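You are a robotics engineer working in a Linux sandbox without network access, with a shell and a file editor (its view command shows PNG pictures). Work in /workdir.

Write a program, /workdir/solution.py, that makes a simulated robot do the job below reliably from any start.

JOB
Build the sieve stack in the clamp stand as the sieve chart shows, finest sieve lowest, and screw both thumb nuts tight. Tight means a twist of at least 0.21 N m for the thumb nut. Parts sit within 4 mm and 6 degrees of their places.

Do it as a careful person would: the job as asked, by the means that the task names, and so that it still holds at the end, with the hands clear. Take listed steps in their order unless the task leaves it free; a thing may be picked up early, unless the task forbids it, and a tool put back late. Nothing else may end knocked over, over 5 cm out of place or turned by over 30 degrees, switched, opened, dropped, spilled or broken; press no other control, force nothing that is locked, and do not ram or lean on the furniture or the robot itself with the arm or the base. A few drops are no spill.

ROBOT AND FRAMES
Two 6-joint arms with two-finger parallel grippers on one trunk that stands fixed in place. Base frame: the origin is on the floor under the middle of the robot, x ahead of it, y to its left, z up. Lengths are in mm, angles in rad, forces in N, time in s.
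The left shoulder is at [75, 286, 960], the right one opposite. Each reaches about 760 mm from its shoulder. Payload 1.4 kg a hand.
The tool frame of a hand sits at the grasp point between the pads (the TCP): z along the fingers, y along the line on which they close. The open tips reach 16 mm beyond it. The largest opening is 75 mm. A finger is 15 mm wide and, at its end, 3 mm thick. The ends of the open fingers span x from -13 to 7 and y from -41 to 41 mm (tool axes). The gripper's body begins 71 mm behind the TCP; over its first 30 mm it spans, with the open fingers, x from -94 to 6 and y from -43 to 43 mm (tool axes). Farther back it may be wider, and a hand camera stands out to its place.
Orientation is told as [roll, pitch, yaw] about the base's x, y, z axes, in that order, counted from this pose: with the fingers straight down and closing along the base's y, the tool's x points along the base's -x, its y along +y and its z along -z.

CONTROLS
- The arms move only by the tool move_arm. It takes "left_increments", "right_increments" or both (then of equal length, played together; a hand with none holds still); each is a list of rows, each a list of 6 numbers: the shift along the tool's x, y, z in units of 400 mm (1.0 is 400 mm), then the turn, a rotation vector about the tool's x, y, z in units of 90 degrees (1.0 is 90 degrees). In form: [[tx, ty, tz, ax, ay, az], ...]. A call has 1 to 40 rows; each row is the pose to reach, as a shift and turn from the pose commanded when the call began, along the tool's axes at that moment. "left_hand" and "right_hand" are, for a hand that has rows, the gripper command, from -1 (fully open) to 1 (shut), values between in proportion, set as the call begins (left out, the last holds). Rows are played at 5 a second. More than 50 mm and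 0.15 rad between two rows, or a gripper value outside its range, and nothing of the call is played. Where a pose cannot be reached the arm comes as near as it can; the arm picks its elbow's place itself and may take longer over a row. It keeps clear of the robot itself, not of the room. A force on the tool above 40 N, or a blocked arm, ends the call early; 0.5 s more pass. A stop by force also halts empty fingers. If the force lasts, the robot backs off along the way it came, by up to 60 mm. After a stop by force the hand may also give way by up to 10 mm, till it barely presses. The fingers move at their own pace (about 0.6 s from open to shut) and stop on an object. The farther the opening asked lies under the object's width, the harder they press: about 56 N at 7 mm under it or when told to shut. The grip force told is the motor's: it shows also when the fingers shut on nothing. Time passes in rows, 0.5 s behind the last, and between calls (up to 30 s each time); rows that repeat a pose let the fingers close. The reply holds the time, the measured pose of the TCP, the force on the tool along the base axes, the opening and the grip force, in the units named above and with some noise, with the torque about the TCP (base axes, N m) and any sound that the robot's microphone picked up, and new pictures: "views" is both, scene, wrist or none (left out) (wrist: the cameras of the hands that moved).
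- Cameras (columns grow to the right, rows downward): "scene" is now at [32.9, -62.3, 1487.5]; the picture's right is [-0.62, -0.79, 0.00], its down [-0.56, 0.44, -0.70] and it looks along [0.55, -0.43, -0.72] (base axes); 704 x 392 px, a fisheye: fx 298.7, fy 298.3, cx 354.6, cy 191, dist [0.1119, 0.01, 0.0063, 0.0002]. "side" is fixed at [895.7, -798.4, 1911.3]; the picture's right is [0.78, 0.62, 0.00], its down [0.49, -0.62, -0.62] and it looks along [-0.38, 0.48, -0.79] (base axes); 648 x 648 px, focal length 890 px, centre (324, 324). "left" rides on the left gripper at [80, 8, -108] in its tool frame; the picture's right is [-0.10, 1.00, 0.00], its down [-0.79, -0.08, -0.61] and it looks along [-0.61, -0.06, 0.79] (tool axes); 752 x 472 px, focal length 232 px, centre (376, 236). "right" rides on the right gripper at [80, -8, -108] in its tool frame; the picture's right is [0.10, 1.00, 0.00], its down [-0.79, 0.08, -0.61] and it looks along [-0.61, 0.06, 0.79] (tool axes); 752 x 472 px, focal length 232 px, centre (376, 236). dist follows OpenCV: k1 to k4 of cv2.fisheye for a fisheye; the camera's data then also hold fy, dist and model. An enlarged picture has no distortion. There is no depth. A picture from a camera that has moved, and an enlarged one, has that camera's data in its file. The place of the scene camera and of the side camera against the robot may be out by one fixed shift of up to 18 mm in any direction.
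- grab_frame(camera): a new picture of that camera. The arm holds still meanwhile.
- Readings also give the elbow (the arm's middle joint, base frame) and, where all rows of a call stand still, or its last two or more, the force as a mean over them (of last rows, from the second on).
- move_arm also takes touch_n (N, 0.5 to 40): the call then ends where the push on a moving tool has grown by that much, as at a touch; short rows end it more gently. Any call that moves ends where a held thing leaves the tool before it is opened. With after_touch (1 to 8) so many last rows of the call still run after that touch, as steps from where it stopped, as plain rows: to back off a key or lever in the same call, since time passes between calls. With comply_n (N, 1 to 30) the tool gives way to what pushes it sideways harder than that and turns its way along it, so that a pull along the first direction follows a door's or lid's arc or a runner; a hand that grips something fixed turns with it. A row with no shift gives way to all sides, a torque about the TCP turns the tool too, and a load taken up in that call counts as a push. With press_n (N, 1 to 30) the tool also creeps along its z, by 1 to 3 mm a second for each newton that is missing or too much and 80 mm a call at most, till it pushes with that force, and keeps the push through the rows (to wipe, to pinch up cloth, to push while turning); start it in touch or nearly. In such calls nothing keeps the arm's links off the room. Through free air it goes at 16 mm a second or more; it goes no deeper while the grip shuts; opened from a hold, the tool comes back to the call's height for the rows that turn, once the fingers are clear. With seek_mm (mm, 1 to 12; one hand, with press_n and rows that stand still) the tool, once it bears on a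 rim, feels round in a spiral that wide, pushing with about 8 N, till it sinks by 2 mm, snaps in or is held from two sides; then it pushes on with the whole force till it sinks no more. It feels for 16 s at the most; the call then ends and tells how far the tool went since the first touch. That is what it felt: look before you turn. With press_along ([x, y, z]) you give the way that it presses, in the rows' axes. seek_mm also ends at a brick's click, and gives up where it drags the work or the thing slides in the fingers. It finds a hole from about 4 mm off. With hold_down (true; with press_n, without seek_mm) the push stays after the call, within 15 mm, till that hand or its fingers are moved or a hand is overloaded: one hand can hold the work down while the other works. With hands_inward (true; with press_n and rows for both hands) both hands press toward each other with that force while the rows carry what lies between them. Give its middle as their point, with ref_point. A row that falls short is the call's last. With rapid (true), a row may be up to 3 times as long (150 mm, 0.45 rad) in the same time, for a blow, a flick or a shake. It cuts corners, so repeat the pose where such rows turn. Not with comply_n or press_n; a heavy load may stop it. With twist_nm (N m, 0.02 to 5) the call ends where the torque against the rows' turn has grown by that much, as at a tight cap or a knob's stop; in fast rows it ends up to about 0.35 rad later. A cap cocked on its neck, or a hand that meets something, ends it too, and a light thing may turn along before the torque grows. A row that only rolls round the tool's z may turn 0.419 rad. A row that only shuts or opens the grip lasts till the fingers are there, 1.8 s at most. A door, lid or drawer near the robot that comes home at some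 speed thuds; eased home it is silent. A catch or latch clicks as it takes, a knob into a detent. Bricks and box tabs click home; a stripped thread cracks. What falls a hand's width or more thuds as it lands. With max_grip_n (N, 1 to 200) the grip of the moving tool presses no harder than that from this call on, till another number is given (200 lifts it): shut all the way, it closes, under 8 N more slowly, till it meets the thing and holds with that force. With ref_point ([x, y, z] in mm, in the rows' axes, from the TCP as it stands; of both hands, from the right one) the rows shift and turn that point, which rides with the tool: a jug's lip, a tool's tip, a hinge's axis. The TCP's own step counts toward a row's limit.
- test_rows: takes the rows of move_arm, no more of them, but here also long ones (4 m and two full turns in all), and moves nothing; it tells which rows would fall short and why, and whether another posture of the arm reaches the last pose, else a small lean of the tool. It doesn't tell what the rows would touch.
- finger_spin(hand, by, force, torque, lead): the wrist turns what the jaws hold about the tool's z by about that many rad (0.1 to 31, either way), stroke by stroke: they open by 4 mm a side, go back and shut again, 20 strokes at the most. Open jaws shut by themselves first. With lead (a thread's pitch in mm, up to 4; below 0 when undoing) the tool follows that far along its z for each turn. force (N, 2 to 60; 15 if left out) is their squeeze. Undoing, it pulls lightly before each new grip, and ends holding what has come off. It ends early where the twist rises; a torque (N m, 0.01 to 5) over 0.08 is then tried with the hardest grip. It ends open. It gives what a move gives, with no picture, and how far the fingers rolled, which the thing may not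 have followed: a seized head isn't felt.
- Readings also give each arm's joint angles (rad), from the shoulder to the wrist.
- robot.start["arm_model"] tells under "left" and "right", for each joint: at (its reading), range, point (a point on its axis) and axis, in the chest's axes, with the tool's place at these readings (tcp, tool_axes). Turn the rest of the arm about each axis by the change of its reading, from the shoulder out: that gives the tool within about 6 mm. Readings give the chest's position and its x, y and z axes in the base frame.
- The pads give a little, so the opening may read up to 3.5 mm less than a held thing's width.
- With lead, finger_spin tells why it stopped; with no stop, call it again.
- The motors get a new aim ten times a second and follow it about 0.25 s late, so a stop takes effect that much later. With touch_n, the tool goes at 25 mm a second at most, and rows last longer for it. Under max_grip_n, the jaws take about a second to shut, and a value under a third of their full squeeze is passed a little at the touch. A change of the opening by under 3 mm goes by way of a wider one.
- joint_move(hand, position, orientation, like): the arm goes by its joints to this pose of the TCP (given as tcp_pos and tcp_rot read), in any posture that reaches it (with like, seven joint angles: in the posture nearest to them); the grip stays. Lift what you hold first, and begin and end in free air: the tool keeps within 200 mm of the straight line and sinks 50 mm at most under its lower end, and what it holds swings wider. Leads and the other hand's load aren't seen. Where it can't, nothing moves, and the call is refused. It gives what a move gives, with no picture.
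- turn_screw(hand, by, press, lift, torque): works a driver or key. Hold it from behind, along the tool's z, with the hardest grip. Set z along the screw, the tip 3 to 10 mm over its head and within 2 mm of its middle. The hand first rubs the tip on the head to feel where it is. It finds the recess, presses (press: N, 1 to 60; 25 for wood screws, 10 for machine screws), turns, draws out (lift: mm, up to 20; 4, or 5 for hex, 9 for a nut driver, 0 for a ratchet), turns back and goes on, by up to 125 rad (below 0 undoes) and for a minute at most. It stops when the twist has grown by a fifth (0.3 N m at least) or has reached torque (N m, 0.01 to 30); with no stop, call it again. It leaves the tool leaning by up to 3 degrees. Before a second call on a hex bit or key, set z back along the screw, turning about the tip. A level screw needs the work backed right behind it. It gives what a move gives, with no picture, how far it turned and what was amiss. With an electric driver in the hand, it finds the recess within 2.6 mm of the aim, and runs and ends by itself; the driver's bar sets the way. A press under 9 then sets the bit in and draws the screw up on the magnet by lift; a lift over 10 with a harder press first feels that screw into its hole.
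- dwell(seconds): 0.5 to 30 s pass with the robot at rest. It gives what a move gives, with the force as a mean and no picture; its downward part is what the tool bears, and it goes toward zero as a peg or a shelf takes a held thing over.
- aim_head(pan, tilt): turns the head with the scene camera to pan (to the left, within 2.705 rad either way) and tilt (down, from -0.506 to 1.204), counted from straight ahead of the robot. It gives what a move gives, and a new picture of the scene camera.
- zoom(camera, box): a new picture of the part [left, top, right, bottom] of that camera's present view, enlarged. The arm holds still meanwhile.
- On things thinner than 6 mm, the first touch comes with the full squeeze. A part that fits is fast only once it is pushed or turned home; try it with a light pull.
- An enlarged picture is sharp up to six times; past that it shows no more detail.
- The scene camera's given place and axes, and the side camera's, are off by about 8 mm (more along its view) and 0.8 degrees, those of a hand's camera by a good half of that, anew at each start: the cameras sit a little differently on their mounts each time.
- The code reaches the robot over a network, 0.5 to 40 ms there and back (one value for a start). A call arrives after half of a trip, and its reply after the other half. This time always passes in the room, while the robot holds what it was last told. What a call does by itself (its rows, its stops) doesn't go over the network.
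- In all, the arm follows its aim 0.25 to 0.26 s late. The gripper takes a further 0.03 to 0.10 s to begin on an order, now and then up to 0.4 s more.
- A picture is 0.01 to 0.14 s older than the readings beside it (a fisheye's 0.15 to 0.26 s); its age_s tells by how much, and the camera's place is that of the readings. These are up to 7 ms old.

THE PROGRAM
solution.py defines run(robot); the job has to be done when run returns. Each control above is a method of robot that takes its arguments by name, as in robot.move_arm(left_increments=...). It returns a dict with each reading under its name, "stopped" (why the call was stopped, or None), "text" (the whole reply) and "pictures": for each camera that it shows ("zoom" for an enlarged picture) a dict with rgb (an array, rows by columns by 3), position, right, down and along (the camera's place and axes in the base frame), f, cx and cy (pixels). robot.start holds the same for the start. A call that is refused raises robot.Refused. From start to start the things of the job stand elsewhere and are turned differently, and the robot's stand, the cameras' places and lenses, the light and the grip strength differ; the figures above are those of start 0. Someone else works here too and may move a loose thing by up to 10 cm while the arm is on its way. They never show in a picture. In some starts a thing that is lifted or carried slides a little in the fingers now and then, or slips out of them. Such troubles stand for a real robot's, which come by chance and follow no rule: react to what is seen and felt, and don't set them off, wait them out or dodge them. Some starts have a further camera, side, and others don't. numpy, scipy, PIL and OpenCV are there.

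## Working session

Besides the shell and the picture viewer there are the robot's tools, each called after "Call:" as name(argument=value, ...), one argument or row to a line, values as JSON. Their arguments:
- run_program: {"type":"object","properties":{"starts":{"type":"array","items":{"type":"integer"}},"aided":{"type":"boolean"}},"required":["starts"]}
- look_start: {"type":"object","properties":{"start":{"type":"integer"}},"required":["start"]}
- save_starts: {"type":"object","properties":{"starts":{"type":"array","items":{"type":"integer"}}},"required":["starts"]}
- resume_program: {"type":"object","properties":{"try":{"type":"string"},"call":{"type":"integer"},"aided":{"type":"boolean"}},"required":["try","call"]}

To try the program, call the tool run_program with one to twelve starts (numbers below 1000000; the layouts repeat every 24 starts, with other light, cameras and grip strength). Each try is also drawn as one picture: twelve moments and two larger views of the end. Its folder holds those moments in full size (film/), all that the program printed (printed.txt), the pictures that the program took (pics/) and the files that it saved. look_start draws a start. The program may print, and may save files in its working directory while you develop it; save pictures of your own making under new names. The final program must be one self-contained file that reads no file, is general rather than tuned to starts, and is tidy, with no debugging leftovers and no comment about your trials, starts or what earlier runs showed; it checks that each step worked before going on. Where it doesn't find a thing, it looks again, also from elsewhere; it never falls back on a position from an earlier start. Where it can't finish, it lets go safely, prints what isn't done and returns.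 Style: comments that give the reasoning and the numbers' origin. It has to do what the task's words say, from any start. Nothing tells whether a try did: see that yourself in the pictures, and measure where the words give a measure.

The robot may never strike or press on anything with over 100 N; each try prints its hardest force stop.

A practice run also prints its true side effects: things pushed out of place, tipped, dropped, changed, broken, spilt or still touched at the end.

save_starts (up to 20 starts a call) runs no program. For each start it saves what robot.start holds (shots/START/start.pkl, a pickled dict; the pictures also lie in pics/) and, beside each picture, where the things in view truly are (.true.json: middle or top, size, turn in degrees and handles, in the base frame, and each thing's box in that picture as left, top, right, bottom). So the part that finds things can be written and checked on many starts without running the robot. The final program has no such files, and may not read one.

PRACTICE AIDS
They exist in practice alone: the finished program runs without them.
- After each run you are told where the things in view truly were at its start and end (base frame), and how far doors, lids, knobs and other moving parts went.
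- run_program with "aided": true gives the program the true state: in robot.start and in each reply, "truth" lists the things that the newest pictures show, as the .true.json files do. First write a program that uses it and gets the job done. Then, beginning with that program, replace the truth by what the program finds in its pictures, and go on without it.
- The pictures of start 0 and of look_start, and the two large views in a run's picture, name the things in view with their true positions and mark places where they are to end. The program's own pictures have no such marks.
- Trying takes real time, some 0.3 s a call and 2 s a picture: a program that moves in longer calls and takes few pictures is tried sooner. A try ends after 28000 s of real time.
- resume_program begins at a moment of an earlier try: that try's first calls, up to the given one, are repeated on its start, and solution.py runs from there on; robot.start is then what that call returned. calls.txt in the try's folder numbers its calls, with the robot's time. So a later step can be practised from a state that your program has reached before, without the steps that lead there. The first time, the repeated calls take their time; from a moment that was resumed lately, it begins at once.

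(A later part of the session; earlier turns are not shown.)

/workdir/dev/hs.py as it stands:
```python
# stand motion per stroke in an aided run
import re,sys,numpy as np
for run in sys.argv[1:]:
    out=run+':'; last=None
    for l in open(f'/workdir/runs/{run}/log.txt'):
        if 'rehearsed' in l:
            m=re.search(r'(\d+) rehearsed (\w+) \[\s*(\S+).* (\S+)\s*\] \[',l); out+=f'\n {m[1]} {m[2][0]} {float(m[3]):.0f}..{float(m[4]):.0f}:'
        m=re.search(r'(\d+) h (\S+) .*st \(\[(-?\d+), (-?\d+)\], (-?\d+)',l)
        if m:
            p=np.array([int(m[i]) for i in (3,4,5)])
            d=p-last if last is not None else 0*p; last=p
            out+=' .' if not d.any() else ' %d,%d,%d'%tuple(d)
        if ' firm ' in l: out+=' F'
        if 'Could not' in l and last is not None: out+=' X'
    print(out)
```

Call:
run_program(
  starts=[173,174,175,179,180,181,182,183,185,188,189,191],
  aided=true,
)

```text
start 173: the program ran to its end; ended at 2498 s after 1244 calls; force stops 0; side effects: none; picture: runs/041_start173/film.png
truly, at the start (base frame, mm): sieve pan middle [473.0, 147.0, 790.0], turned -14.0 degrees; test sieve middle [323.0, 139.0, 790.0], turned 2.0 degrees; test sieve middle [420.0, -257.0, 790.0], turned -109.0 degrees; test sieve middle [408.0, 237.0, 790.0], turned 23.0 degrees; test sieve middle [348.0, 46.0, 790.0], turned -70.0 degrees; test sieve middle [470.0, -136.0, 790.0], turned -92.0 degrees; test sieve middle [310.0, 231.0, 790.0], turned -132.0 degrees; sieve lid middle [321.0, -207.0, 786.0], turned 28.0 degrees; clamp bar middle [315.0, -78.0, 781.0], turned -90.0 degrees; spacer sleeve middle [481.0, 254.0, 783.0], turned 93.0 degrees; spacer sleeve middle [326.0, -282.0, 783.0], turned 143.0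 degrees; thumb nut middle [369.0, -112.0, 782.0], turned -101.0 degrees; thumb nut middle [393.0, -187.0, 782.0], turned 72.0 degrees; clamp stand middle [465.0, 10.0, 898.0], turned -90.0 degrees; sieve chart middle [584.0, -85.0, 803.0], turned -92.0 degrees
truly, at the end (base frame, mm): sieve pan middle [473.0, -16.0, 804.0], turned -37.0 degrees; test sieve middle [473.0, -16.0, 828.0], turned -6.0 degrees; test sieve middle [473.0, -15.0, 852.0], turned -147.0 degrees; test sieve middle [473.0, -15.0, 876.0], turned -12.0 degrees; test sieve middle [473.0, -15.0, 899.0], turned -72.0 degrees; test sieve middle [473.0, -15.0, 923.0], turned -135.0 degrees; test sieve middle [473.0, -16.0, 947.0], turned -157.0 degrees; sieve lid middle [473.0, -16.0, 967.0], turned -9.0 degrees; clamp bar middle [473.0, -16.0, 984.0], turned -125.0 degrees; spacer sleeve middle [441.0, -63.0, 999.0], turned 23.0 degrees; spacer sleeve middle [507.0, 32.0, 997.0], turned -161.0 degrees; thumb nut middle [507.0, 32.0, 1013.0], turned -73.0 degrees; thumb nut middle [441.0, -64.0, 1015.0], turned -75.0 degrees
truly, parts that move: low spot switch turns from -18 (shut) to 18 (open) degrees: 18 at the start, 18 to 18 on the way, 18 at the end; light bar switch turns from -18 (shut) to 18 (open) degrees: 18 at the start, 18 to 18 on the way, 18 at the end; high spot switch turns from -18 (shut) to 18 (open) degrees: 18 at the start, 18 to 18 on the way, 18 at the end
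A nut is tight at 0.48 N m.
1143 Could not screw the right nut tight: the twist on the nut rises to 0.15 N m only.
1158 Could not screw the right nut tight: the left hand's camera does not find the stand.
1172 Could not screw the right nut tight: the left hand's camera does not find the stand.
1186 Could not screw the right nut tight: the left hand's camera does not find the stand.
1200 Could not screw the right nut tight: the left hand's camera does not find the stand.
1214 Could not screw the right nut tight: the left hand's camera does not find the stand.
1228 Could not screw the right nut tight: the left hand's camera does not find the stand.
1242 Could not screw the right nut tight: the left hand's camera does not find the stand.
left 2
calls 1244 t 2497.9 wall 4996 {'move_arm': (755, 3176), 'aim_head': (10, 17), 'zoom': (479, 535)}

start 174: the program ran to its end; ended at 1972 s after 1012 calls; force stops 0; side effects: none; picture: runs/041_start174/film.png
truly, at the start (base frame, mm): sieve pan middle [587.0, 48.0, 790.0], turned -69.0 degrees; test sieve middle [459.0, 46.0, 790.0], turned -88.0 degrees; test sieve middle [585.0, -386.0, 790.0], turned 114.0 degrees; test sieve middle [563.0, 140.0, 790.0], turned -71.0 degrees; test sieve middle [453.0, -53.0, 790.0], turned -100.0 degrees; test sieve middle [563.0, -218.0, 790.0], turned -89.0 degrees; test sieve middle [467.0, 129.0, 790.0], turned 81.0 degrees; sieve lid middle [478.0, -453.0, 786.0], turned 150.0 degrees; clamp bar middle [411.0, -184.0, 781.0], turned -81.0 degrees; spacer sleeve middle [480.0, -114.0, 783.0], turned 171.0 degrees; spacer sleeve middle [473.0, -352.0, 783.0], turned 108.0 degrees; thumb nut middle [577.0, -313.0, 782.0], turned -26.0 degrees; thumb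 nut middle [474.0, -163.0, 782.0], turned -82.0 degrees; clamp stand middle [565.0, -90.0, 898.0], turned -90.0 degrees
truly, at the end (base frame, mm): sieve pan middle [567.0, -88.0, 804.0], turned -27.0 degrees; test sieve middle [567.0, -88.0, 828.0], turned -116.0 degrees; test sieve middle [567.0, -88.0, 852.0], turned 134.0 degrees; test sieve middle [567.0, -88.0, 875.0], turned -62.0 degrees; test sieve middle [567.0, -87.0, 899.0], turned -122.0 degrees; test sieve middle [567.0, -87.0, 923.0], turned -81.0 degrees; test sieve middle [567.0, -88.0, 947.0], turned 55.0 degrees; sieve lid middle [567.0, -88.0, 967.0], turned -166.0 degrees; clamp bar middle [567.0, -87.0, 984.0], turned 92.0 degrees; spacer sleeve middle [565.0, -29.0, 998.0], turned -168.0 degrees; spacer sleeve middle [570.0, -145.0, 999.0], turned 133.0 degrees; thumb nut middle [571.0, -145.0, 1014.0], turned -4.0 degrees; thumb nut middle [565.0, -29.0, 1013.0], turned 48.0 degrees
truly, parts that move: low spot switch turns from -18 (shut) to 18 (open) degrees: 18 at the start, 18 to 18 on the way, 18 at the end; high spot switch turns from -18 (shut) to 18 (open) degrees: 18 at the start, 18 to 18 on the way, 18 at the end; light bar switch turns from -18 (shut) to 18 (open) degrees: 18 at the start, 18 to 18 on the way, 18 at the end
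A nut is tight at 0.69 N m.
A nut is tight at 0.51 N m.
left 0
calls 1012 t 1972.2 wall 4054 {'move_arm': (673, 2788), 'aim_head': (4, 8), 'zoom': (335, 350)}

start 175: the program ran to its end; ended at 2213 s after 1147 calls; force stops 0; side effects: none; picture: runs/041_start175/film.png
truly, at the start (base frame, mm): sieve pan middle [563.0, 193.0, 790.0], turned -93.0 degrees; test sieve middle [411.0, 193.0, 790.0], turned -101.0 degrees; test sieve middle [591.0, -224.0, 790.0], turned 12.0 degrees; test sieve middle [575.0, 289.0, 790.0], turned -161.0 degrees; test sieve middle [565.0, -125.0, 790.0], turned -79.0 degrees; test sieve middle [428.0, -287.0, 790.0], turned -1.0 degrees; test sieve middle [434.0, 280.0, 790.0], turned 71.0 degrees; sieve lid middle [423.0, -158.0, 786.0], turned -88.0 degrees; clamp bar middle [417.0, -40.0, 781.0], turned -86.0 degrees; spacer sleeve middle [489.0, 46.0, 783.0], turned -58.0 degrees; spacer sleeve middle [498.0, -231.0, 783.0], turned 176.0 degrees; thumb nut middle [487.0, 128.0, 782.0], turned 42.0 degrees; thumb nut middle [493.0, -128.0, 782.0], turned -109.0 degrees; clamp stand middle [565.0, 60.0, 898.0], turned -90.0 degrees
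truly, at the end (base frame, mm): sieve pan middle [557.0, 51.0, 804.0], turned -111.0 degrees; test sieve middle [557.0, 51.0, 828.0], turned -111.0 degrees; test sieve middle [557.0, 51.0, 852.0], turned -5.0 degrees; test sieve middle [557.0, 51.0, 875.0], turned 172.0 degrees; test sieve middle [557.0, 51.0, 899.0], turned -117.0 degrees; test sieve middle [558.0, 51.0, 923.0], turned -5.0 degrees; test sieve middle [558.0, 51.0, 947.0], turned 38.0 degrees; sieve lid middle [559.0, 52.0, 967.0], turned -81.0 degrees; clamp bar middle [558.0, 51.0, 984.0], turned 70.0 degrees; spacer sleeve middle [538.0, -4.0, 998.0], turned -76.0 degrees; spacer sleeve middle [578.0, 105.0, 998.0], turned -176.0 degrees; thumb nut middle [539.0, -4.0, 1014.0], turned 14.0 degrees; thumb nut middle [578.0, 105.0, 1013.0], turned -1.0 degrees
truly, parts that move: low spot switch turns from -18 (shut) to 18 (open) degrees: 18 at the start, 18 to 18 on the way, 18 at the end; high spot switch turns from -18 (shut) to 18 (open) degrees: 18 at the start, 18 to 18 on the way, 18 at the end; light bar switch turns from -18 (shut) to 18 (open) degrees: 18 at the start, 18 to 18 on the way, 18 at the end
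A nut is tight at 0.56 N m.
A nut is tight at 0.64 N m.
left 0
calls 1147 t 2213.0 wall 4701 {'move_arm': (756, 3277), 'aim_head': (4, 8), 'zoom': (387, 404)}

start 179: the program ran to its end; ended at 1120 s after 725 calls; force stops 0; side effects: none; picture: runs/041_start179/film.png
truly, at the start (base frame, mm): sieve pan middle [470.0, 90.0, 790.0], turned 114.0 degrees; test sieve middle [385.0, 97.0, 790.0], turned -99.0 degrees; test sieve middle [521.0, -321.0, 790.0], turned -77.0 degrees; test sieve middle [541.0, 180.0, 790.0], turned -85.0 degrees; test sieve middle [421.0, -18.0, 790.0], turned -93.0 degrees; test sieve middle [520.0, -177.0, 790.0], turned -90.0 degrees; test sieve middle [459.0, 196.0, 790.0], turned 169.0 degrees; sieve lid middle [385.0, -268.0, 786.0], turned -91.0 degrees; clamp bar middle [361.0, -144.0, 781.0], turned -90.0 degrees; spacer sleeve middle [317.0, 133.0, 783.0], turned 116.0 degrees; spacer sleeve middle [409.0, -342.0, 783.0], turned -50.0 degrees; thumb nut middle [424.0, -205.0, 782.0], turned -111.0 degrees; thumb nut middle [450.0, -266.0, 782.0], turned 76.0 degrees; clamp stand middle [515.0, -40.0, 898.0], turned -90.0 degrees; sieve chart middle [638.0, -151.0, 803.0], turned -92.0 degrees
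truly, at the end (base frame, mm): sieve pan middle [516.0, -41.0, 804.0], turned 133.0 degrees; test sieve middle [515.0, -40.0, 828.0], turned -77.0 degrees; test sieve middle [515.0, -40.0, 852.0], turned -68.0 degrees; test sieve middle [515.0, -40.0, 876.0], turned -80.0 degrees; test sieve middle [515.0, -40.0, 900.0], turned -125.0 degrees; test sieve middle [515.0, -39.0, 924.0], turned -98.0 degrees; test sieve middle [514.0, -39.0, 948.0], turned 167.0 degrees; sieve lid middle [514.0, -39.0, 968.0], turned -74.0 degrees; clamp bar middle [515.0, -40.0, 985.0], turned 90.0 degrees; spacer sleeve middle [515.0, 17.0, 999.0], turned 117.0 degrees; spacer sleeve middle [515.0, -98.0, 999.0], turned -20.0 degrees; thumb nut middle [415.0, -272.0, 782.0], turned 102.0 degrees; thumb nut middle [514.0, -98.0, 1021.0], turned 95.0 degrees
truly, parts that move: low spot switch turns from -18 (shut) to 18 (open) degrees: 18 at the start, 18 to 18 on the way, 18 at the end; high spot switch turns from -18 (shut) to 18 (open) degrees: 18 at the start, 18 to 18 on the way, 18 at the end; light bar switch turns from -18 (shut) to 18 (open) degrees: 18 at the start, 18 to 18 on the way, 18 at the end
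520 Could not fit the nut: the right hand has lost its hold.
542 Could not fit the nut: the nut is not where it was seen before.
578 Could not fit the nut: the nut is not where it was seen before.
601 Could not fit the nut: the nut is not where it was seen before.
637 Could not fit the nut: the nut is not where it was seen before.
660 Could not fit the nut: the nut is not where it was seen before.
696 Could not fit the nut: the nut is not where it was seen before.
721 Could not fit the nut: the nut is not where it was seen before.
left 7
calls 725 t 1120.5 wall 2039 {'move_arm': (405, 816), 'aim_head': (8, 22), 'zoom': (311, 415), 'dwell': (1, 1)}

start 180: the program ran to its end; ended at 2225 s after 1215 calls; force stops 0; side effects: none; picture: runs/041_start180/film.png
truly, at the start (base frame, mm): sieve pan middle [612.0, 142.0, 790.0], turned 13.0 degrees; test sieve middle [434.0, 155.0, 790.0], turned 7.0 degrees; test sieve middle [620.0, -215.0, 790.0], turned -90.0 degrees; test sieve middle [613.0, 230.0, 790.0], turned -71.0 degrees; test sieve middle [482.0, 56.0, 790.0], turned -77.0 degrees; test sieve middle [612.0, -139.0, 790.0], turned -95.0 degrees; test sieve middle [523.0, 216.0, 790.0], turned -6.0 degrees; sieve lid middle [489.0, -216.0, 786.0], turned -81.0 degrees; clamp bar middle [501.0, -71.0, 781.0], turned -58.0 degrees; spacer sleeve middle [416.0, -137.0, 783.0], turned 138.0 degrees; spacer sleeve middle [540.0, 133.0, 783.0], turned -2.0 degrees; thumb nut middle [557.0, -237.0, 782.0], turned -125.0 degrees; thumb nut middle [542.0, -318.0, 782.0], turned -118.0 degrees
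truly, at the end (base frame, mm): sieve pan middle [609.0, 8.0, 804.0], turned 15.0 degrees; test sieve middle [609.0, 9.0, 828.0], turned 14.0 degrees; test sieve middle [609.0, 8.0, 852.0], turned -97.0 degrees; test sieve middle [609.0, 9.0, 875.0], turned -82.0 degrees; test sieve middle [609.0, 9.0, 899.0], turned -59.0 degrees; test sieve middle [610.0, 9.0, 923.0], turned -102.0 degrees; test sieve middle [610.0, 9.0, 947.0], turned -21.0 degrees; sieve lid middle [609.0, 9.0, 967.0], turned -62.0 degrees; clamp bar middle [609.0, 8.0, 984.0], turned 82.0 degrees; spacer sleeve middle [601.0, -49.0, 998.0], turned 140.0 degrees; spacer sleeve middle [617.0, 65.0, 997.0], turned -24.0 degrees; thumb nut middle [617.0, 66.0, 1013.0], turned -45.0 degrees; thumb nut middle [602.0, -49.0, 1014.0], turned -99.0 degrees
truly, parts that move: low spot switch turns from -18 (shut) to 18 (open) degrees: 18 at the start, 18 to 18 on the way, 18 at the end; light bar switch turns from -18 (shut) to 18 (open) degrees: 18 at the start, 18 to 18 on the way, 18 at the end
391 Could not fit the sleeve: the sleeve does not lie in the fingers as it was taken.
A nut is tight at 0.47 N m.
A nut is tight at 0.57 N m.
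left 0
calls 1215 t 2224.8 wall 4590 {'move_arm': (809, 3146), 'aim_head': (5, 9), 'zoom': (401, 405)}

start 181: the program ran to its end; ended at 2492 s after 1270 calls; force stops 0; side effects: none; picture: runs/041_start181/film.png
truly, at the start (base frame, mm): sieve pan middle [493.0, 47.0, 790.0], turned -96.0 degrees; test sieve middle [405.0, 48.0, 790.0], turned -87.0 degrees; test sieve middle [476.0, -316.0, 790.0], turned -86.0 degrees; test sieve middle [475.0, 136.0, 790.0], turned -98.0 degrees; test sieve middle [328.0, -40.0, 790.0], turned -101.0 degrees; test sieve middle [446.0, -221.0, 790.0], turned -79.0 degrees; test sieve middle [347.0, 140.0, 790.0], turned -92.0 degrees; sieve lid middle [409.0, -451.0, 786.0], turned 53.0 degrees; clamp bar middle [311.0, -196.0, 781.0], turned -94.0 degrees; spacer sleeve middle [370.0, -115.0, 783.0], turned 1.0 degrees; spacer sleeve middle [406.0, -358.0, 783.0], turned 84.0 degrees; thumb nut middle [340.0, -332.0, 782.0], turned 86.0 degrees; thumb nut middle [317.0, -386.0, 782.0], turned -33.0 degrees; clamp stand middle [465.0, -90.0, 898.0], turned -90.0 degrees; sieve chart middle [593.0, -179.0, 803.0], turned -91.0 degrees
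truly, at the end (base frame, mm): sieve pan middle [465.0, -130.0, 804.0], turned -111.0 degrees; test sieve middle [464.0, -130.0, 828.0], turned -110.0 degrees; test sieve middle [464.0, -129.0, 852.0], turned -130.0 degrees; test sieve middle [463.0, -129.0, 875.0], turned -138.0 degrees; test sieve middle [463.0, -130.0, 899.0], turned 177.0 degrees; test sieve middle [463.0, -130.0, 923.0], turned -131.0 degrees; test sieve middle [464.0, -131.0, 947.0], turned -135.0 degrees; sieve lid middle [464.0, -131.0, 967.0], turned 49.0 degrees; clamp bar middle [465.0, -130.0, 984.0], turned 38.0 degrees; spacer sleeve middle [510.0, -95.0, 998.0], turned -49.0 degrees; spacer sleeve middle [419.0, -166.0, 998.0], turned 61.0 degrees; thumb nut middle [419.0, -167.0, 1014.0], turned 61.0 degrees; thumb nut middle [510.0, -95.0, 1013.0], turned 57.0 degrees
truly, parts that move: low spot switch turns from -18 (shut) to 18 (open) degrees: 18 at the start, 18 to 18 on the way, 18 at the end; light bar switch turns from -18 (shut) to 18 (open) degrees: 18 at the start, 18 to 18 on the way, 18 at the end
A nut is tight at 0.48 N m.
1144 Could not screw the right nut tight: the twist on the nut rises to 0.15 N m only.
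A nut is tight at 0.61 N m.
left 0
calls 1270 t 2491.7 wall 5145 {'move_arm': (815, 3465), 'aim_head': (5, 11), 'zoom': (450, 500)}

start 182: the program ran to its end; ended at 2100 s after 1107 calls; force stops 0; side effects: none; picture: runs/041_start182/film.png
truly, at the start (base frame, mm): sieve pan middle [532.0, -2.0, 790.0], turned -95.0 degrees; test sieve middle [415.0, 4.0, 790.0], turned -1.0 degrees; test sieve middle [518.0, -492.0, 790.0], turned 66.0 degrees; test sieve middle [542.0, 82.0, 790.0], turned -90.0 degrees; test sieve middle [399.0, -82.0, 790.0], turned 178.0 degrees; test sieve middle [514.0, -274.0, 790.0], turned 7.0 degrees; test sieve middle [456.0, 92.0, 790.0], turned -80.0 degrees; sieve lid middle [417.0, -402.0, 786.0], turned -179.0 degrees; clamp bar middle [359.0, -236.0, 781.0], turned -92.0 degrees; spacer sleeve middle [344.0, -358.0, 783.0], turned 90.0 degrees; spacer sleeve middle [420.0, -204.0, 783.0], turned -84.0 degrees; thumb nut middle [350.0, 1.0, 782.0], turned 127.0 degrees; thumb nut middle [414.0, -320.0, 782.0], turned -49.0 degrees; clamp stand middle [515.0, -140.0, 898.0], turned -90.0 degrees; sieve chart middle [640.0, -265.0, 803.0], turned -90.0 degrees
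truly, at the end (base frame, mm): sieve pan middle [518.0, -133.0, 804.0], turned -104.0 degrees; test sieve middle [518.0, -133.0, 828.0], turned -31.0 degrees; test sieve middle [518.0, -133.0, 852.0], turned 92.0 degrees; test sieve middle [518.0, -132.0, 875.0], turned -119.0 degrees; test sieve middle [517.0, -133.0, 899.0], turned 151.0 degrees; test sieve middle [517.0, -133.0, 923.0], turned 10.0 degrees; test sieve middle [518.0, -133.0, 947.0], turned -104.0 degrees; sieve lid middle [518.0, -134.0, 967.0], turned -141.0 degrees; clamp bar middle [518.0, -133.0, 984.0], turned 93.0 degrees; spacer sleeve middle [521.0, -191.0, 998.0], turned 127.0 degrees; spacer sleeve middle [515.0, -75.0, 998.0], turned -59.0 degrees; thumb nut middle [516.0, -75.0, 1013.0], turned -168.0 degrees; thumb nut middle [522.0, -191.0, 1014.0], turned -29.0 degrees
truly, parts that move: low spot switch turns from -18 (shut) to 18 (open) degrees: 18 at the start, 18 to 18 on the way, 18 at the end; high spot switch turns from -18 (shut) to 18 (open) degrees: 18 at the start, 18 to 18 on the way, 18 at the end; light bar switch turns from -18 (shut) to 18 (open) degrees: 18 at the start, 18 to 18 on the way, 18 at the end
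85 Could not fit the 0.25 mm sieve: the 0.25 mm sieve is not where it was seen before.
A nut is tight at 0.56 N m.
A nut is tight at 0.74 N m.
left 0
calls 1107 t 2100.5 wall 4548 {'move_arm': (707, 3086), 'aim_head': (5, 10), 'zoom': (395, 411)}

start 183: the program ran to its end; ended at 1251 s after 683 calls; force stops 0; side effects: none; picture: runs/041_start183/film.png
truly, at the start (base frame, mm): sieve pan middle [540.0, 145.0, 790.0], turned -114.0 degrees; test sieve middle [426.0, 145.0, 790.0], turned 0.0 degrees; test sieve middle [560.0, -215.0, 790.0], turned -7.0 degrees; test sieve middle [568.0, 228.0, 790.0], turned -91.0 degrees; test sieve middle [419.0, 63.0, 790.0], turned -101.0 degrees; test sieve middle [572.0, -120.0, 790.0], turned -94.0 degrees; test sieve middle [443.0, 224.0, 790.0], turned -101.0 degrees; sieve lid middle [466.0, -335.0, 786.0], turned -59.0 degrees; clamp bar middle [441.0, -111.0, 781.0], turned -95.0 degrees; spacer sleeve middle [514.0, -99.0, 783.0], turned -95.0 degrees; spacer sleeve middle [385.0, -242.0, 783.0], turned -114.0 degrees; thumb nut middle [461.0, -238.0, 782.0], turned -156.0 degrees; thumb nut middle [541.0, -351.0, 782.0], turned -84.0 degrees
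truly, at the end (base frame, mm): sieve pan middle [565.0, 10.0, 804.0], turned -102.0 degrees; test sieve middle [565.0, 9.0, 828.0], turned 18.0 degrees; test sieve middle [564.0, 9.0, 852.0], turned -6.0 degrees; test sieve middle [565.0, 10.0, 876.0], turned -79.0 degrees; test sieve middle [564.0, 10.0, 900.0], turned -72.0 degrees; test sieve middle [564.0, 10.0, 924.0], turned -104.0 degrees; test sieve middle [565.0, 10.0, 948.0], turned -104.0 degrees; sieve lid middle [566.0, 10.0, 968.0], turned -27.0 degrees; clamp bar middle [565.0, 10.0, 985.0], turned -90.0 degrees; spacer sleeve middle [566.0, 68.0, 999.0], turned -78.0 degrees; spacer sleeve middle [565.0, -48.0, 999.0], turned -93.0 degrees; thumb nut middle [516.0, -304.0, 782.0], turned -142.0 degrees; thumb nut middle [565.0, -48.0, 1021.0], turned -50.0 degrees
truly, parts that move: low spot switch turns from -18 (shut) to 18 (open) degrees: 18 at the start, 18 to 18 on the way, 18 at the end; light bar switch turns from -18 (shut) to 18 (open) degrees: 18 at the start, 18 to 18 on the way, 18 at the end; high spot switch turns from -18 (shut) to 18 (open) degrees: 18 at the start, 18 to 18 on the way, 18 at the end
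503 Could not fit the nut: the right hand has lost its hold.
527 Could not fit the nut: the nut is not where it was seen before.
552 Could not fit the nut: the nut is not where it was seen before.
578 Could not fit the nut: the nut is not where it was seen before.
603 Could not fit the nut: the nut is not where it was seen before.
628 Could not fit the nut: the nut is not where it was seen before.
653 Could not fit the nut: the nut is not where it was seen before.
679 Could not fit the nut: the nut is not where it was seen before.
left 7
calls 683 t 1251.0 wall 2472 {'move_arm': (389, 1044), 'aim_head': (8, 22), 'zoom': (285, 389), 'dwell': (1, 1)}

start 185: the program ran to its end; ended at 1512 s after 1040 calls; force stops 0; side effects: none; picture: runs/041_start185/film.png
truly, at the start (base frame, mm): sieve pan middle [576.0, 152.0, 790.0], turned -94.0 degrees; test sieve middle [445.0, 141.0, 790.0], turned -100.0 degrees; test sieve middle [574.0, -192.0, 790.0], turned -87.0 degrees; test sieve middle [556.0, 240.0, 790.0], turned -86.0 degrees; test sieve middle [415.0, 19.0, 790.0], turned 156.0 degrees; test sieve middle [433.0, -94.0, 790.0], turned 111.0 degrees; test sieve middle [461.0, 238.0, 790.0], turned -53.0 degrees; sieve lid middle [438.0, -217.0, 786.0], turned -78.0 degrees; clamp bar middle [506.0, -154.0, 781.0], turned -93.0 degrees; spacer sleeve middle [513.0, 162.0, 783.0], turned -54.0 degrees; spacer sleeve middle [527.0, -263.0, 783.0], turned 160.0 degrees; thumb nut middle [537.0, -315.0, 782.0], turned 100.0 degrees; thumb nut middle [477.0, -313.0, 782.0], turned -114.0 degrees; clamp stand middle [565.0, 10.0, 898.0], turned -90.0 degrees
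truly, at the end (base frame, mm): sieve pan middle [565.0, 10.0, 804.0], turned -85.0 degrees; test sieve middle [564.0, 10.0, 828.0], turned -85.0 degrees; test sieve middle [565.0, 10.0, 852.0], turned -139.0 degrees; test sieve middle [565.0, 10.0, 876.0], turned -86.0 degrees; test sieve middle [566.0, 10.0, 900.0], turned -174.0 degrees; test sieve middle [565.0, 10.0, 924.0], turned 98.0 degrees; test sieve middle [566.0, 9.0, 948.0], turned -60.0 degrees; sieve lid middle [567.0, 10.0, 968.0], turned -60.0 degrees; clamp bar middle [564.0, 10.0, 985.0], turned -90.0 degrees; spacer sleeve middle [565.0, 68.0, 999.0], turned -61.0 degrees; spacer sleeve middle [565.0, -48.0, 999.0], turned -177.0 degrees; thumb nut middle [629.0, -158.0, 787.0], turned 156.0 degrees; thumb nut middle [565.0, -48.0, 1021.0], turned -84.0 degrees
truly, parts that move: low spot switch turns from -18 (shut) to 18 (open) degrees: 18 at the start, 18 to 18 on the way, 18 at the end; light bar switch turns from -18 (shut) to 18 (open) degrees: 18 at the start, 18 to 18 on the way, 18 at the end
85 Could not fit the 0.25 mm sieve: the 0.25 mm sieve is not where it was seen before.
284 Could not fit the lid: the right hand has lost its hold.
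450 Could not fit the bar: the bar does not come to rest over its seat.
565 Could not fit the bar: the bar does not come to rest over its seat.
744 Could not fit the nut: the right hand has lost its hold.
820 Could not fit the nut: the nut is not to be seen.
851 Could not fit the nut: the nut is not to be seen.
882 Could not fit the nut: the nut is not to be seen.
913 Could not fit the nut: the nut is not to be seen.
944 Could not fit the nut: the nut is not to be seen.
975 Could not fit the nut: the nut is not to be seen.
1006 Could not fit the nut: the nut is not to be seen.
1037 Could not fit the nut: the nut is not to be seen.
left 7
calls 1040 t 1511.8 wall 2955 {'move_arm': (544, 1272), 'aim_head': (13, 30), 'zoom': (481, 633), 'dwell': (2, 2)}

start 188: the program ran to its end; ended at 2442 s after 1252 calls; force stops 0; side effects: none; picture: runs/041_start188/film.png
truly, at the start (base frame, mm): sieve pan middle [558.0, 101.0, 790.0], turned 160.0 degrees; test sieve middle [456.0, 116.0, 790.0], turned -152.0 degrees; test sieve middle [448.0, -260.0, 790.0], turned -101.0 degrees; test sieve middle [559.0, 205.0, 790.0], turned -129.0 degrees; test sieve middle [391.0, 19.0, 790.0], turned -111.0 degrees; test sieve middle [506.0, -173.0, 790.0], turned -99.0 degrees; test sieve middle [364.0, 168.0, 790.0], turned 17.0 degrees; sieve lid middle [405.0, -353.0, 786.0], turned 122.0 degrees; clamp bar middle [360.0, -136.0, 781.0], turned -89.0 degrees; spacer sleeve middle [367.0, 97.0, 783.0], turned -2.0 degrees; spacer sleeve middle [407.0, -83.0, 783.0], turned -128.0 degrees; thumb nut middle [410.0, -191.0, 782.0], turned -39.0 degrees; thumb nut middle [551.0, -362.0, 782.0], turned 82.0 degrees; clamp stand middle [515.0, -40.0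, 898.0], turned -90.0 degrees; sieve chart middle [631.0, -166.0, 803.0], turned -91.0 degrees
truly, at the end (base frame, mm): sieve pan middle [520.0, -74.0, 804.0], turned 130.0 degrees; test sieve middle [520.0, -74.0, 828.0], turned -178.0 degrees; test sieve middle [520.0, -74.0, 852.0], turned -148.0 degrees; test sieve middle [519.0, -74.0, 875.0], turned -169.0 degrees; test sieve middle [519.0, -74.0, 899.0], turned 168.0 degrees; test sieve middle [520.0, -74.0, 923.0], turned -147.0 degrees; test sieve middle [520.0, -74.0, 947.0], turned -18.0 degrees; sieve lid middle [520.0, -74.0, 967.0], turned 113.0 degrees; clamp bar middle [521.0, -74.0, 984.0], turned 45.0 degrees; spacer sleeve middle [561.0, -33.0, 998.0], turned -49.0 degrees; spacer sleeve middle [480.0, -116.0, 999.0], turned -180.0 degrees; thumb nut middle [561.0, -33.0, 1013.0], turned 14.0 degrees; thumb nut middle [480.0, -117.0, 1014.0], turned 69.0 degrees
truly, parts that move: low spot switch turns from -18 (shut) to 18 (open) degrees: 18 at the start, 18 to 18 on the way, 18 at the end; light bar switch turns from -18 (shut) to 18 (open) degrees: 18 at the start, 18 to 18 on the way, 18 at the end; high spot switch turns from -18 (shut) to 18 (open) degrees: 18 at the start, 18 to 18 on the way, 18 at the end
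A nut is tight at 0.52 N m.
1126 Could not screw the right nut tight: the twist on the nut rises to 0.15 N m only.
A nut is tight at 0.60 N m.
left 0
calls 1252 t 2441.7 wall 5140 {'move_arm': (801, 3510), 'aim_head': (5, 10), 'zoom': (446, 467)}

start 189: the program ran to its end; ended at 2202 s after 1130 calls; force stops 0; side effects: none; picture: runs/041_start189/film.png
truly, at the start (base frame, mm): sieve pan middle [554.0, 51.0, 790.0], turned -60.0 degrees; test sieve middle [396.0, 41.0, 790.0], turned -92.0 degrees; test sieve middle [540.0, -405.0, 790.0], turned -13.0 degrees; test sieve middle [479.0, 145.0, 790.0], turned -97.0 degrees; test sieve middle [395.0, -64.0, 790.0], turned -88.0 degrees; test sieve middle [428.0, -403.0, 790.0], turned -146.0 degrees; test sieve middle [384.0, 157.0, 790.0], turned 16.0 degrees; sieve lid middle [416.0, -265.0, 786.0], turned 5.0 degrees; clamp bar middle [346.0, -230.0, 781.0], turned -93.0 degrees; spacer sleeve middle [479.0, 43.0, 783.0], turned -149.0 degrees; spacer sleeve middle [383.0, -124.0, 783.0], turned -61.0 degrees; thumb nut middle [493.0, -264.0, 782.0], turned 114.0 degrees; thumb nut middle [484.0, -208.0, 782.0], turned -23.0 degrees; clamp stand middle [515.0, -90.0, 898.0], turned -90.0 degrees
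truly, at the end (base frame, mm): sieve pan middle [518.0, -85.0, 804.0], turned -27.0 degrees; test sieve middle [517.0, -85.0, 828.0], turned -107.0 degrees; test sieve middle [517.0, -85.0, 852.0], turned 26.0 degrees; test sieve middle [518.0, -85.0, 875.0], turned -67.0 degrees; test sieve middle [518.0, -86.0, 899.0], turned -90.0 degrees; test sieve middle [519.0, -85.0, 923.0], turned -105.0 degrees; test sieve middle [518.0, -85.0, 947.0], turned -6.0 degrees; sieve lid middle [519.0, -86.0, 967.0], turned 42.0 degrees; clamp bar middle [517.0, -85.0, 984.0], turned 106.0 degrees; spacer sleeve middle [501.0, -29.0, 998.0], turned -149.0 degrees; spacer sleeve middle [533.0, -140.0, 998.0], turned -57.0 degrees; thumb nut middle [534.0, -140.0, 1014.0], turned 143.0 degrees; thumb nut middle [501.0, -29.0, 1013.0], turned 116.0 degrees
truly, parts that move: low spot switch turns from -18 (shut) to 18 (open) degrees: 18 at the start, 18 to 18 on the way, 18 at the end; high spot switch turns from -18 (shut) to 18 (open) degrees: 18 at the start, 18 to 18 on the way, 18 at the end; light bar switch turns from -18 (shut) to 18 (open) degrees: 18 at the start, 18 to 18 on the way, 18 at the end
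877 Could not screw the left nut tight: the left arm was stopped (stopped in row 2 (left hand): the arm was blocked; the commanded pose is now the measured one).
A nut is tight at 0.55 N m.
A nut is tight at 0.79 N m.
left 0
calls 1130 t 2201.9 wall 4379 {'move_arm': (738, 2996), 'aim_head': (5, 9), 'zoom': (386, 400), 'dwell': (1, 4)}

start 191: the program ran to its end; ended at 1292 s after 928 calls; force stops 2, the hardest at 40 N; side effects: none; picture: runs/041_start191/film.png
truly, at the start (base frame, mm): sieve pan middle [523.0, 151.0, 790.0], turned -154.0 degrees; test sieve middle [393.0, 152.0, 790.0], turned 76.0 degrees; test sieve middle [460.0, -321.0, 790.0], turned 162.0 degrees; test sieve middle [565.0, 253.0, 790.0], turned 52.0 degrees; test sieve middle [396.0, 68.0, 790.0], turned -99.0 degrees; test sieve middle [514.0, -122.0, 790.0], turned -89.0 degrees; test sieve middle [386.0, 238.0, 790.0], turned -94.0 degrees; sieve lid middle [339.0, -239.0, 786.0], turned -149.0 degrees; clamp bar middle [371.0, -72.0, 781.0], turned -96.0 degrees; spacer sleeve middle [459.0, 230.0, 783.0], turned 89.0 degrees; spacer sleeve middle [436.0, -47.0, 783.0], turned 46.0 degrees; thumb nut middle [419.0, -223.0, 782.0], turned -107.0 degrees; thumb nut middle [473.0, -230.0, 782.0], turned 24.0 degrees; clamp stand middle [515.0, 10.0, 898.0], turned -90.0 degrees
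truly, at the end (base frame, mm): sieve pan middle [516.0, 10.0, 804.0], turned -108.0 degrees; test sieve middle [516.0, 10.0, 828.0], turned 82.0 degrees; test sieve middle [529.0, -322.0, 790.0], turned 163.0 degrees; test sieve middle [565.0, 253.0, 790.0], turned 52.0 degrees; test sieve middle [396.0, 68.0, 790.0], turned -99.0 degrees; test sieve middle [514.0, -122.0, 790.0], turned -89.0 degrees; test sieve middle [386.0, 238.0, 790.0], turned -94.0 degrees; sieve lid middle [339.0, -239.0, 786.0], turned -149.0 degrees; clamp bar middle [371.0, -72.0, 781.0], turned -96.0 degrees; spacer sleeve middle [459.0, 230.0, 783.0], turned 89.0 degrees; spacer sleeve middle [436.0, -47.0, 783.0], turned 46.0 degrees; thumb nut middle [419.0, -223.0, 782.0], turned -107.0 degrees; thumb nut middle [473.0, -230.0, 782.0], turned 24.0 degrees
truly, parts that move: low spot switch turns from -18 (shut) to 18 (open) degrees: 18 at the start, 18 to 18 on the way, 18 at the end; high spot switch turns from -18 (shut) to 18 (open) degrees: 18 at the start, 18 to 18 on the way, 18 at the end
61 Could not fit the pan: the left arm was stopped (stopped in row 3 (left hand): the force on the tool passed its limit at 40 N (the readings are from after the stop); the commanded pose is now the measured one).
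132 Could not fit the 0.125 mm sieve: the left arm was stopped (stopped in row 1 (left hand): the force on the tool passed its limit at 40 N (the readings are from after the stop); the commanded pose is now the measured one).
263 Could not fit the 0.25 mm sieve: the 0.25 mm sieve does not come to rest over its seat.
356 Could not fit the 0.25 mm sieve: the 0.25 mm sieve does not come to rest over its seat.
447 Could not fit the 0.25 mm sieve: the 0.25 mm sieve does not come to rest over its seat.
539 Could not fit the 0.25 mm sieve: the 0.25 mm sieve does not come to rest over its seat.
634 Could not fit the 0.25 mm sieve: the 0.25 mm sieve does not come to rest over its seat.
726 Could not fit the 0.25 mm sieve: the 0.25 mm sieve does not come to rest over its seat.
820 Could not fit the 0.25 mm sieve: the 0.25 mm sieve does not come to rest over its seat.
911 Could not fit the 0.25 mm sieve: the 0.25 mm sieve does not come to rest over its seat.
left 17
calls 928 t 1292.0 wall 2305 {'move_arm': (638, 1172), 'aim_head': (10, 24), 'zoom': (278, 337), 'dwell': (2, 2)}
```

```bash
cd /workdir; cp -r src src_old9; python3 dev/hs.py 041_start{173,174,175,180,181,182,188,189}; for r in 173 174 175 180 181 182 188 189; do echo $r; grep -E " firm " runs/041_start$r/log.txt | cut -c1-150; done
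```

```text
041_start173:
 586 r 87..-25: . . . . . . . . . . . . . . . . . .
 722 l 22..-90: . . . . . . . . . . . . . . . . 1,1,1 . . . F 1,1,1 F 3,2,2 F . F . F
 958 l 32..-85: -11,-4,-9 F
 1013 r 92..-10: -4,-2,-4 F
 1037 r 92..-10: 3,-3,-3 F
 1060 r 92..-5: 4,-4,-6 F
 1091 r 92..0: 4,-5,-5 F
 1114 r 92..5: 3,-4,-4 F
 1137 r 92..10: X X X X X X X X
041_start174:
 504 r 72..-44: . . . . . . . . . . . . . . . . .
 652 l 12..-85: . . . . . . . . . . . . . . . . . . . . . . . F 1,1,1 F 1,1,1 F 1,1,1 F 0,0,1 F
 908 r 75..-47: 0,0,-1 F . F . F
041_start175:
 558 r 82..-25: . . . . . . . . . . . . . . . . . . .
 700 l 37..-80: . 0,0,-1 . . . . . . . . . 0,1,0 . . . . . . F 1,0,1 F . F 0,1,0 F . F
 938 l 42..-75: -7,-3,-6 F
 966 l 47..-65: -6,-2,-6 F
 1020 r 81..-26: . F 1,-1,-1 F 2,-3,-3 F
041_start180:
 624 r 72..-25: . . . . . . . . . . . . . . . . . . . .
 770 l 22..-80: . . . . . . . . . . . 0,0,-1 1,0,0 . 0,1,0 . . . . . F 0,0,1 F 1,0,0 F 0,1,0 F . F 0,0,1 F 0,0,-1 F
 1032 l 32..-70: -6,-3,-6 F
 1086 r 76..-26: -1,0,0 F . F 0,0,-1 F 0,-1,0 F
041_start181:
 511 r 72..-40: . . . . . . . . . . . . . . . . . .
 647 l 17..-100: . 1,0,1 . . 0,1,0 . . 1,0,0 . . . . . . . . . . F 1,1,1 F 1,1,1 F 1,0,1 F 0,1,0 F
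 894 l 22..-95: -9,-4,-8 F
 919 l 27..-90: -5,-2,-5 F
 945 l 32..-85: -6,-2,-5 F
 1003 r 72..-35: -3,0,-2 F
 1042 r 77..-30: 8,-11,-11 F
 1067 r 77..-20: 2,-4,-5 F
 1091 r 77..-10: 4,-8,-8 F
 1115 r 77..-5: 3,-9,-7 F
 1138 r 77..0: X
 1187 l -4..-106: 1,-5,-4 F . F
041_start182:
 546 r 72..-45: . . . . . . . . . . . -1,0,0 . 0,-1,0 . . .
 694 l 11..-96: . . 1,1,1 1,0,0 0,1,0 2,1,3 . 1,1,0 1,0,1 . . 0,1,0
 771 l 1..-101: 0,0,1 1,0,0 . . . . 1,1,1 . F 1,1,1 F . F 1,0,0 F 0,1,1 F . F
 986 r 76..-41: -4,1,-4 F 0,0,-1 F -1,-1,0 F
041_start188:
 525 r 77..-35: . . . . -1,0,0 . . 0,-1,0 . . . . . . . . . .
 661 l 21..-96: . 0,1,0 1,0,0 . . . . . . . . . . . . . . . F 1,1,1 F 1,1,1 F 1,0,1 F 0,1,0 F
 907 l 26..-91: -8,-4,-7 F
 933 l 36..-81: -6,-2,-6 F
 988 r 76..-31: -2,-1,-1 F
 1026 r 81..-26: 6,-6,-9 F
 1051 r 81..-21: 3,-5,-5 F
 1074 r 81..-11: 4,-6,-5 F
 1097 r 81..-6: 3,-7,-7 F
 1120 r 81..-1: X
 1169 l 4..-103: 3,-7,-6 F 0,0,-1 F
041_start189:
 540 r 72..-40: . . . . . . . . . . . . . . . . . -1,0,0
 676 l 12..-100: . 1,0,0 1,1,1 . 3,2,3 . . . 0,0,1
 738 l 7..-100: 2,2,2 . . 1,0,0 . . . 1,1,2 . . F 3,2,2 F 1,1,1 F
 860 l 2..-100: 1,1,2 X
 924 l 12..-80: -4,-5,7 . F 0,0,1 F
 1015 r 78..-39: -6,1,-5 F . F . F
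173
  837 firm 24 True -1 1 6 1 1 -0 2 4 -0 3 5 6 7 6 10 7 1 5 6 -2 4 Fz 20.7
  860 firm 24 True -0 4 3 2 -1 1 4 3 5 4 5 9 7 11 8 10 5 11 8 3 -6 Fz 21.7
  887 firm 24 True 5 3 6 8 9 5 6 8 10 8 8 14 11 10 15 17 15 9 17 10 1 Fz 21.9
  927 firm 24 True -5 -11 14 14 13 9 18 12 15 18 20 22 15 18 17 18 13 14 17 7 -5 Fz 19.9
  941 firm 24 False 11 9 23 21 13 26 25 -1 Fz 17.5
  966 firm 24 True 3 13 48 33 -11 Fz 18.9
  1022 firm 24 False 2 8 10 16 -2 -2 Fz 20.1
  1045 firm 24 False 2 6 14 2 -6 Fz 18.9
  1074 firm 24 False 2 2 10 14 6 0 -8 -6 Fz 19.7
  1099 firm 24 False 6 3 8 1 2 Fz 19.9
  1122 firm 24 False 1 5 14 4 -1 Fz 19.7
174
  778 firm 24 True -5 3 -2 2 3 1 1 4 4 2 3 1 5 7 0 -1 -4 Fz 20.7
  797 firm 24 True -1 5 0 -2 0 -3 1 3 1 7 -1 5 4 4 7 -1 -4 Fz 21.9
  816 firm 24 True 1 4 1 5 3 4 2 3 3 6 6 8 5 6 5 7 -5 Fz 20.4
  835 firm 24 True 3 -2 3 6 5 9 9 7 12 8 11 12 12 10 9 13 -7 Fz 20.6
  861 firm 24 True -4 3 8 15 12 13 15 19 11 15 15 46 69 62 3 Fz 21.2
  934 firm 24 True 8 4 2 8 8 5 10 8 6 12 10 14 12 12 15 12 12 12 12 12 14 10 -5 Fz 20.8
  974 firm 24 True 1 1 10 15 12 15 15 18 16 16 18 16 16 20 16 20 16 20 16 16 16 4 -4 Fz 21.3
  984 firm 24 True -3 6 34 50 32 3 Fz 18.6
175
  822 firm 15 True 4 3 3 0 4 7 3 1 1 3 3 2 3 2 4 6 2 1 3 3 2 Fz 13.1
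  846 firm 15 True 5 2 7 3 -1 3 3 3 5 3 3 2 2 3 1 3 2 9 3 5 0 Fz 11.3
  870 firm 15 True 5 5 2 5 6 2 5 7 5 5 4 8 4 6 5 6 8 7 6 7 1 Fz 11.4
  900 firm 15 True 2 6 7 10 10 12 11 9 14 13 12 14 12 16 15 11 12 10 11 11 1 Fz 11.5
  921 firm 15 False 8 4 19 19 19 18 20 18 24 21 -7 Fz 12.7
  951 firm 18 False 6 8 12 14 32 38 -6 Fz 14.2
  973 firm 21 True 3 39 56 27 0 Fz 15.6
  1050 firm 15 True 0 5 7 12 6 10 -2 14 15 11 10 13 11 13 11 16 13 5 -1 Fz 13.8
  1086 firm 15 True 0 -1 12 12 14 14 10 17 14 13 16 19 16 17 15 17 15 4 -2 Fz 15.8
  1119 firm 15 True 4 13 10 11 17 19 18 22 23 19 38 17 7 29 64 42 4 Fz 11.9
180
  883 firm 15 True 1 5 4 1 2 -0 1 2 3 3 1 2 -1 1 7 3 4 1 -6 Fz 13.7
  904 firm 15 True 5 -0 -0 -3 3 -0 1 5 1 -0 2 2 4 5 5 4 6 -3 -5 Fz 12.9
  925 firm 15 True -6 -2 1 1 1 3 -0 1 4 6 -0 3 4 5 3 4 -0 1 -3 Fz 12.7
  946 firm 15 True 6 -1 3 1 2 -1 3 4 6 4 3 6 1 9 7 4 5 2 -3 Fz 13.2
  967 firm 15 True 3 6 2 3 5 9 7 8 5 9 10 8 15 14 14 15 13 -1 -3 Fz 12.6
  999 firm 15 True 8 5 13 10 13 15 20 14 16 18 18 23 21 16 23 19 22 17 1 Fz 12.6
  1015 firm 15 False 9 9 19 20 21 33 26 16 -5 Fz 12.0
  1041 firm 18 True -4 -2 6 47 29 -3 Fz 15.6
  1105 firm 15 True 1 -6 2 3 11 10 14 11 8 10 9 10 10 7 11 6 -2 Fz 13.1
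  1134 firm 15 True -1 7 14 12 9 16 10 15 12 10 9 11 17 8 11 7 -1 Fz 12.9
  1166 firm 15 True -1 8 15 17 13 14 15 13 14 13 16 14 18 18 14 6 0 Fz 13.4
  1189 firm 15 True -4 6 19 24 20 21 22 22 23 25 57 47 -1 Fz 12.1
181
  770 firm 24 True 2 3 1 3 -2 -0 -1 2 1 4 4 7 6 5 4 9 9 8 3 6 -1 -0 Fz 20.4
  795 firm 24 True -1 4 -1 1 4 3 -0 4 3 3 -0 6 5 8 6 4 8 5 2 4 -4 -3 Fz 21.9
  820 firm 24 True 4 -2 -1 -0 2 2 2 6 9 9 9 7 11 13 10 10 12 10 13 12 6 3 Fz 21.1
  854 firm 24 True -0 1 9 7 6 3 13 8 13 12 12 20 19 15 21 17 17 15 19 17 2 1 Fz 21.1
  877 firm 24 False 4 9 16 13 12 15 18 18 34 29 25 -9 Fz 17.3
  904 firm 24 False 5 22 39 36 15 -7 Fz 18.1
  930 firm 24 False 4 32 36 22 9 -1 Fz 19.3
  955 firm 24 True 22 1 36 48 8 -6 Fz 20.0
  1023 firm 24 False -1 2 7 3 4 2 3 -3 11 11 14 11 13 15 5 -4 Fz 17.2
  1052 firm 24 False 8 2 14 12 5 -0 Fz 18.4
  1076 firm 24 False 4 4 7 4 -4 Fz 15.1
  1100 firm 24 False -5 5 11 -6 -2 Fz 16.3
  1123 firm 24 False 2 0 8 -6 -6 Fz 17.8
  1216 firm 24 True 5 4 12 13 12 13 13 16 13 18 18 15 18 17 16 19 -2 5 Fz 21.0
  1243 firm 24 True 8 2 18 18 20 16 21 25 22 20 26 26 61 54 2 Fz 19.9
182
  823 firm 15 True 0 -2 3 3 -1 1 8 5 6 2 6 4 3 5 8 1 5 -2 Fz 11.0
  843 firm 15 True 4 7 4 8 7 4 6 5 5 3 5 3 3 4 5 4 -1 0 Fz 11.6
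  863 firm 15 True 0 7 5 6 9 3 4 4 5 5 3 7 6 4 0 7 5 0 Fz 13.3
  883 firm 15 True 7 7 10 7 7 14 7 8 8 8 9 11 8 13 8 5 5 1 Fz 11.7
  912 firm 15 True -1 8 13 15 14 13 15 18 18 13 17 14 13 11 19 17 5 1 Fz 11.5
  941 firm 15 True 9 12 21 18 19 23 20 21 40 45 20 20 36 56 48 1 Fz 11.8
  1026 firm 15 True 5 7 10 9 9 16 16 11 12 15 16 12 18 12 11 13 15 13 14 12 6 -2 Fz 13.9
  1069 firm 15 True 7 6 17 16 17 17 13 15 20 19 13 17 16 16 20 22 22 18 21 17 11 -2 Fz 12.0
  1079 firm 15 True 5 3 23 74 28 -1 Fz 11.6
188
  784 firm 24 True 6 4 2 4 -2 0 1 1 0 2 3 4 3 4 5 4 5 2 4 8 -1 -4 Fz 20.6
  809 firm 24 True -2 -1 0 6 1 1 2 6 7 2 3 6 1 9 5 8 6 9 4 4 1 -4 Fz 20.2
  834 firm 24 True 1 -2 3 4 3 5 3 6 4 6 9 7 5 6 11 10 9 8 7 10 -1 -2 Fz 20.9
  869 firm 24 True -2 7 8 11 13 11 11 12 13 14 17 15 14 20 14 19 17 14 19 15 13 1 Fz 19.6
  890 firm 24 False 7 8 15 19 19 18 17 22 27 19 -4 Fz 18.6
  918 firm 24 False 5 -2 32 36 17 -7 Fz 19.5
  941 firm 24 True -2 10 52 11 1 Fz 18.0
  1007 firm 24 False 7 6 11 3 8 4 3 9 13 12 11 7 15 11 -6 Fz 17.5
  1036 firm 24 False -1 5 13 12 3 -3 Fz 18.8
  1059 firm 24 False -7 7 11 -4 -4 Fz 18.2
  1082 firm 24 False -3 -3 11 -4 -5 Fz 18.4
  1105 firm 24 False 10 -10 6 -3 -1 Fz 18.8
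  1202 firm 24 True 5 -0 14 14 11 16 10 6 13 17 17 20 18 8 13 11 10 9 -2 Fz 19.8
  1227 firm 24 True 9 5 18 26 16 18 16 22 15 19 46 60 55 -4 Fz 18.9
189
  801 firm 24 True -3 -2 -1 -2 -0 -3 2 1 -0 -1 -0 -2 1 -0 -1 -1 -1 -3 -5 Fz 20.3
  822 firm 24 True -3 -1 -0 -1 2 -1 2 2 -1 2 -0 4 -1 -3 -1 -2 -0 2 -3 Fz 20.5
  843 firm 24 True -0 -1 -3 -0 1 -1 2 1 1 4 2 5 -2 3 3 -1 -7 4 -0 Fz 19.1
  945 firm 24 True 1 1 7 2 6 11 12 7 5 11 11 9 14 9 10 6 -2 Fz 19.9
  968 firm 24 True 7 -2 8 14 13 13 21 16 15 15 17 18 55 17 -1 Fz 20.9
  1041 firm 24 True 2 -0 9 12 13 11 10 8 12 7 13 11 13 8 14 10 13 13 12 17 10 -2 Fz 20.6
  1084 firm 24 True -6 9 11 16 11 12 16 14 11 17 19 15 13 15 11 14 15 15 16 10 5 -3 Fz 19.6
  1104 firm 24 True 1 13 20 24 21 18 19 18 79 38 -4 Fz 19.7
```

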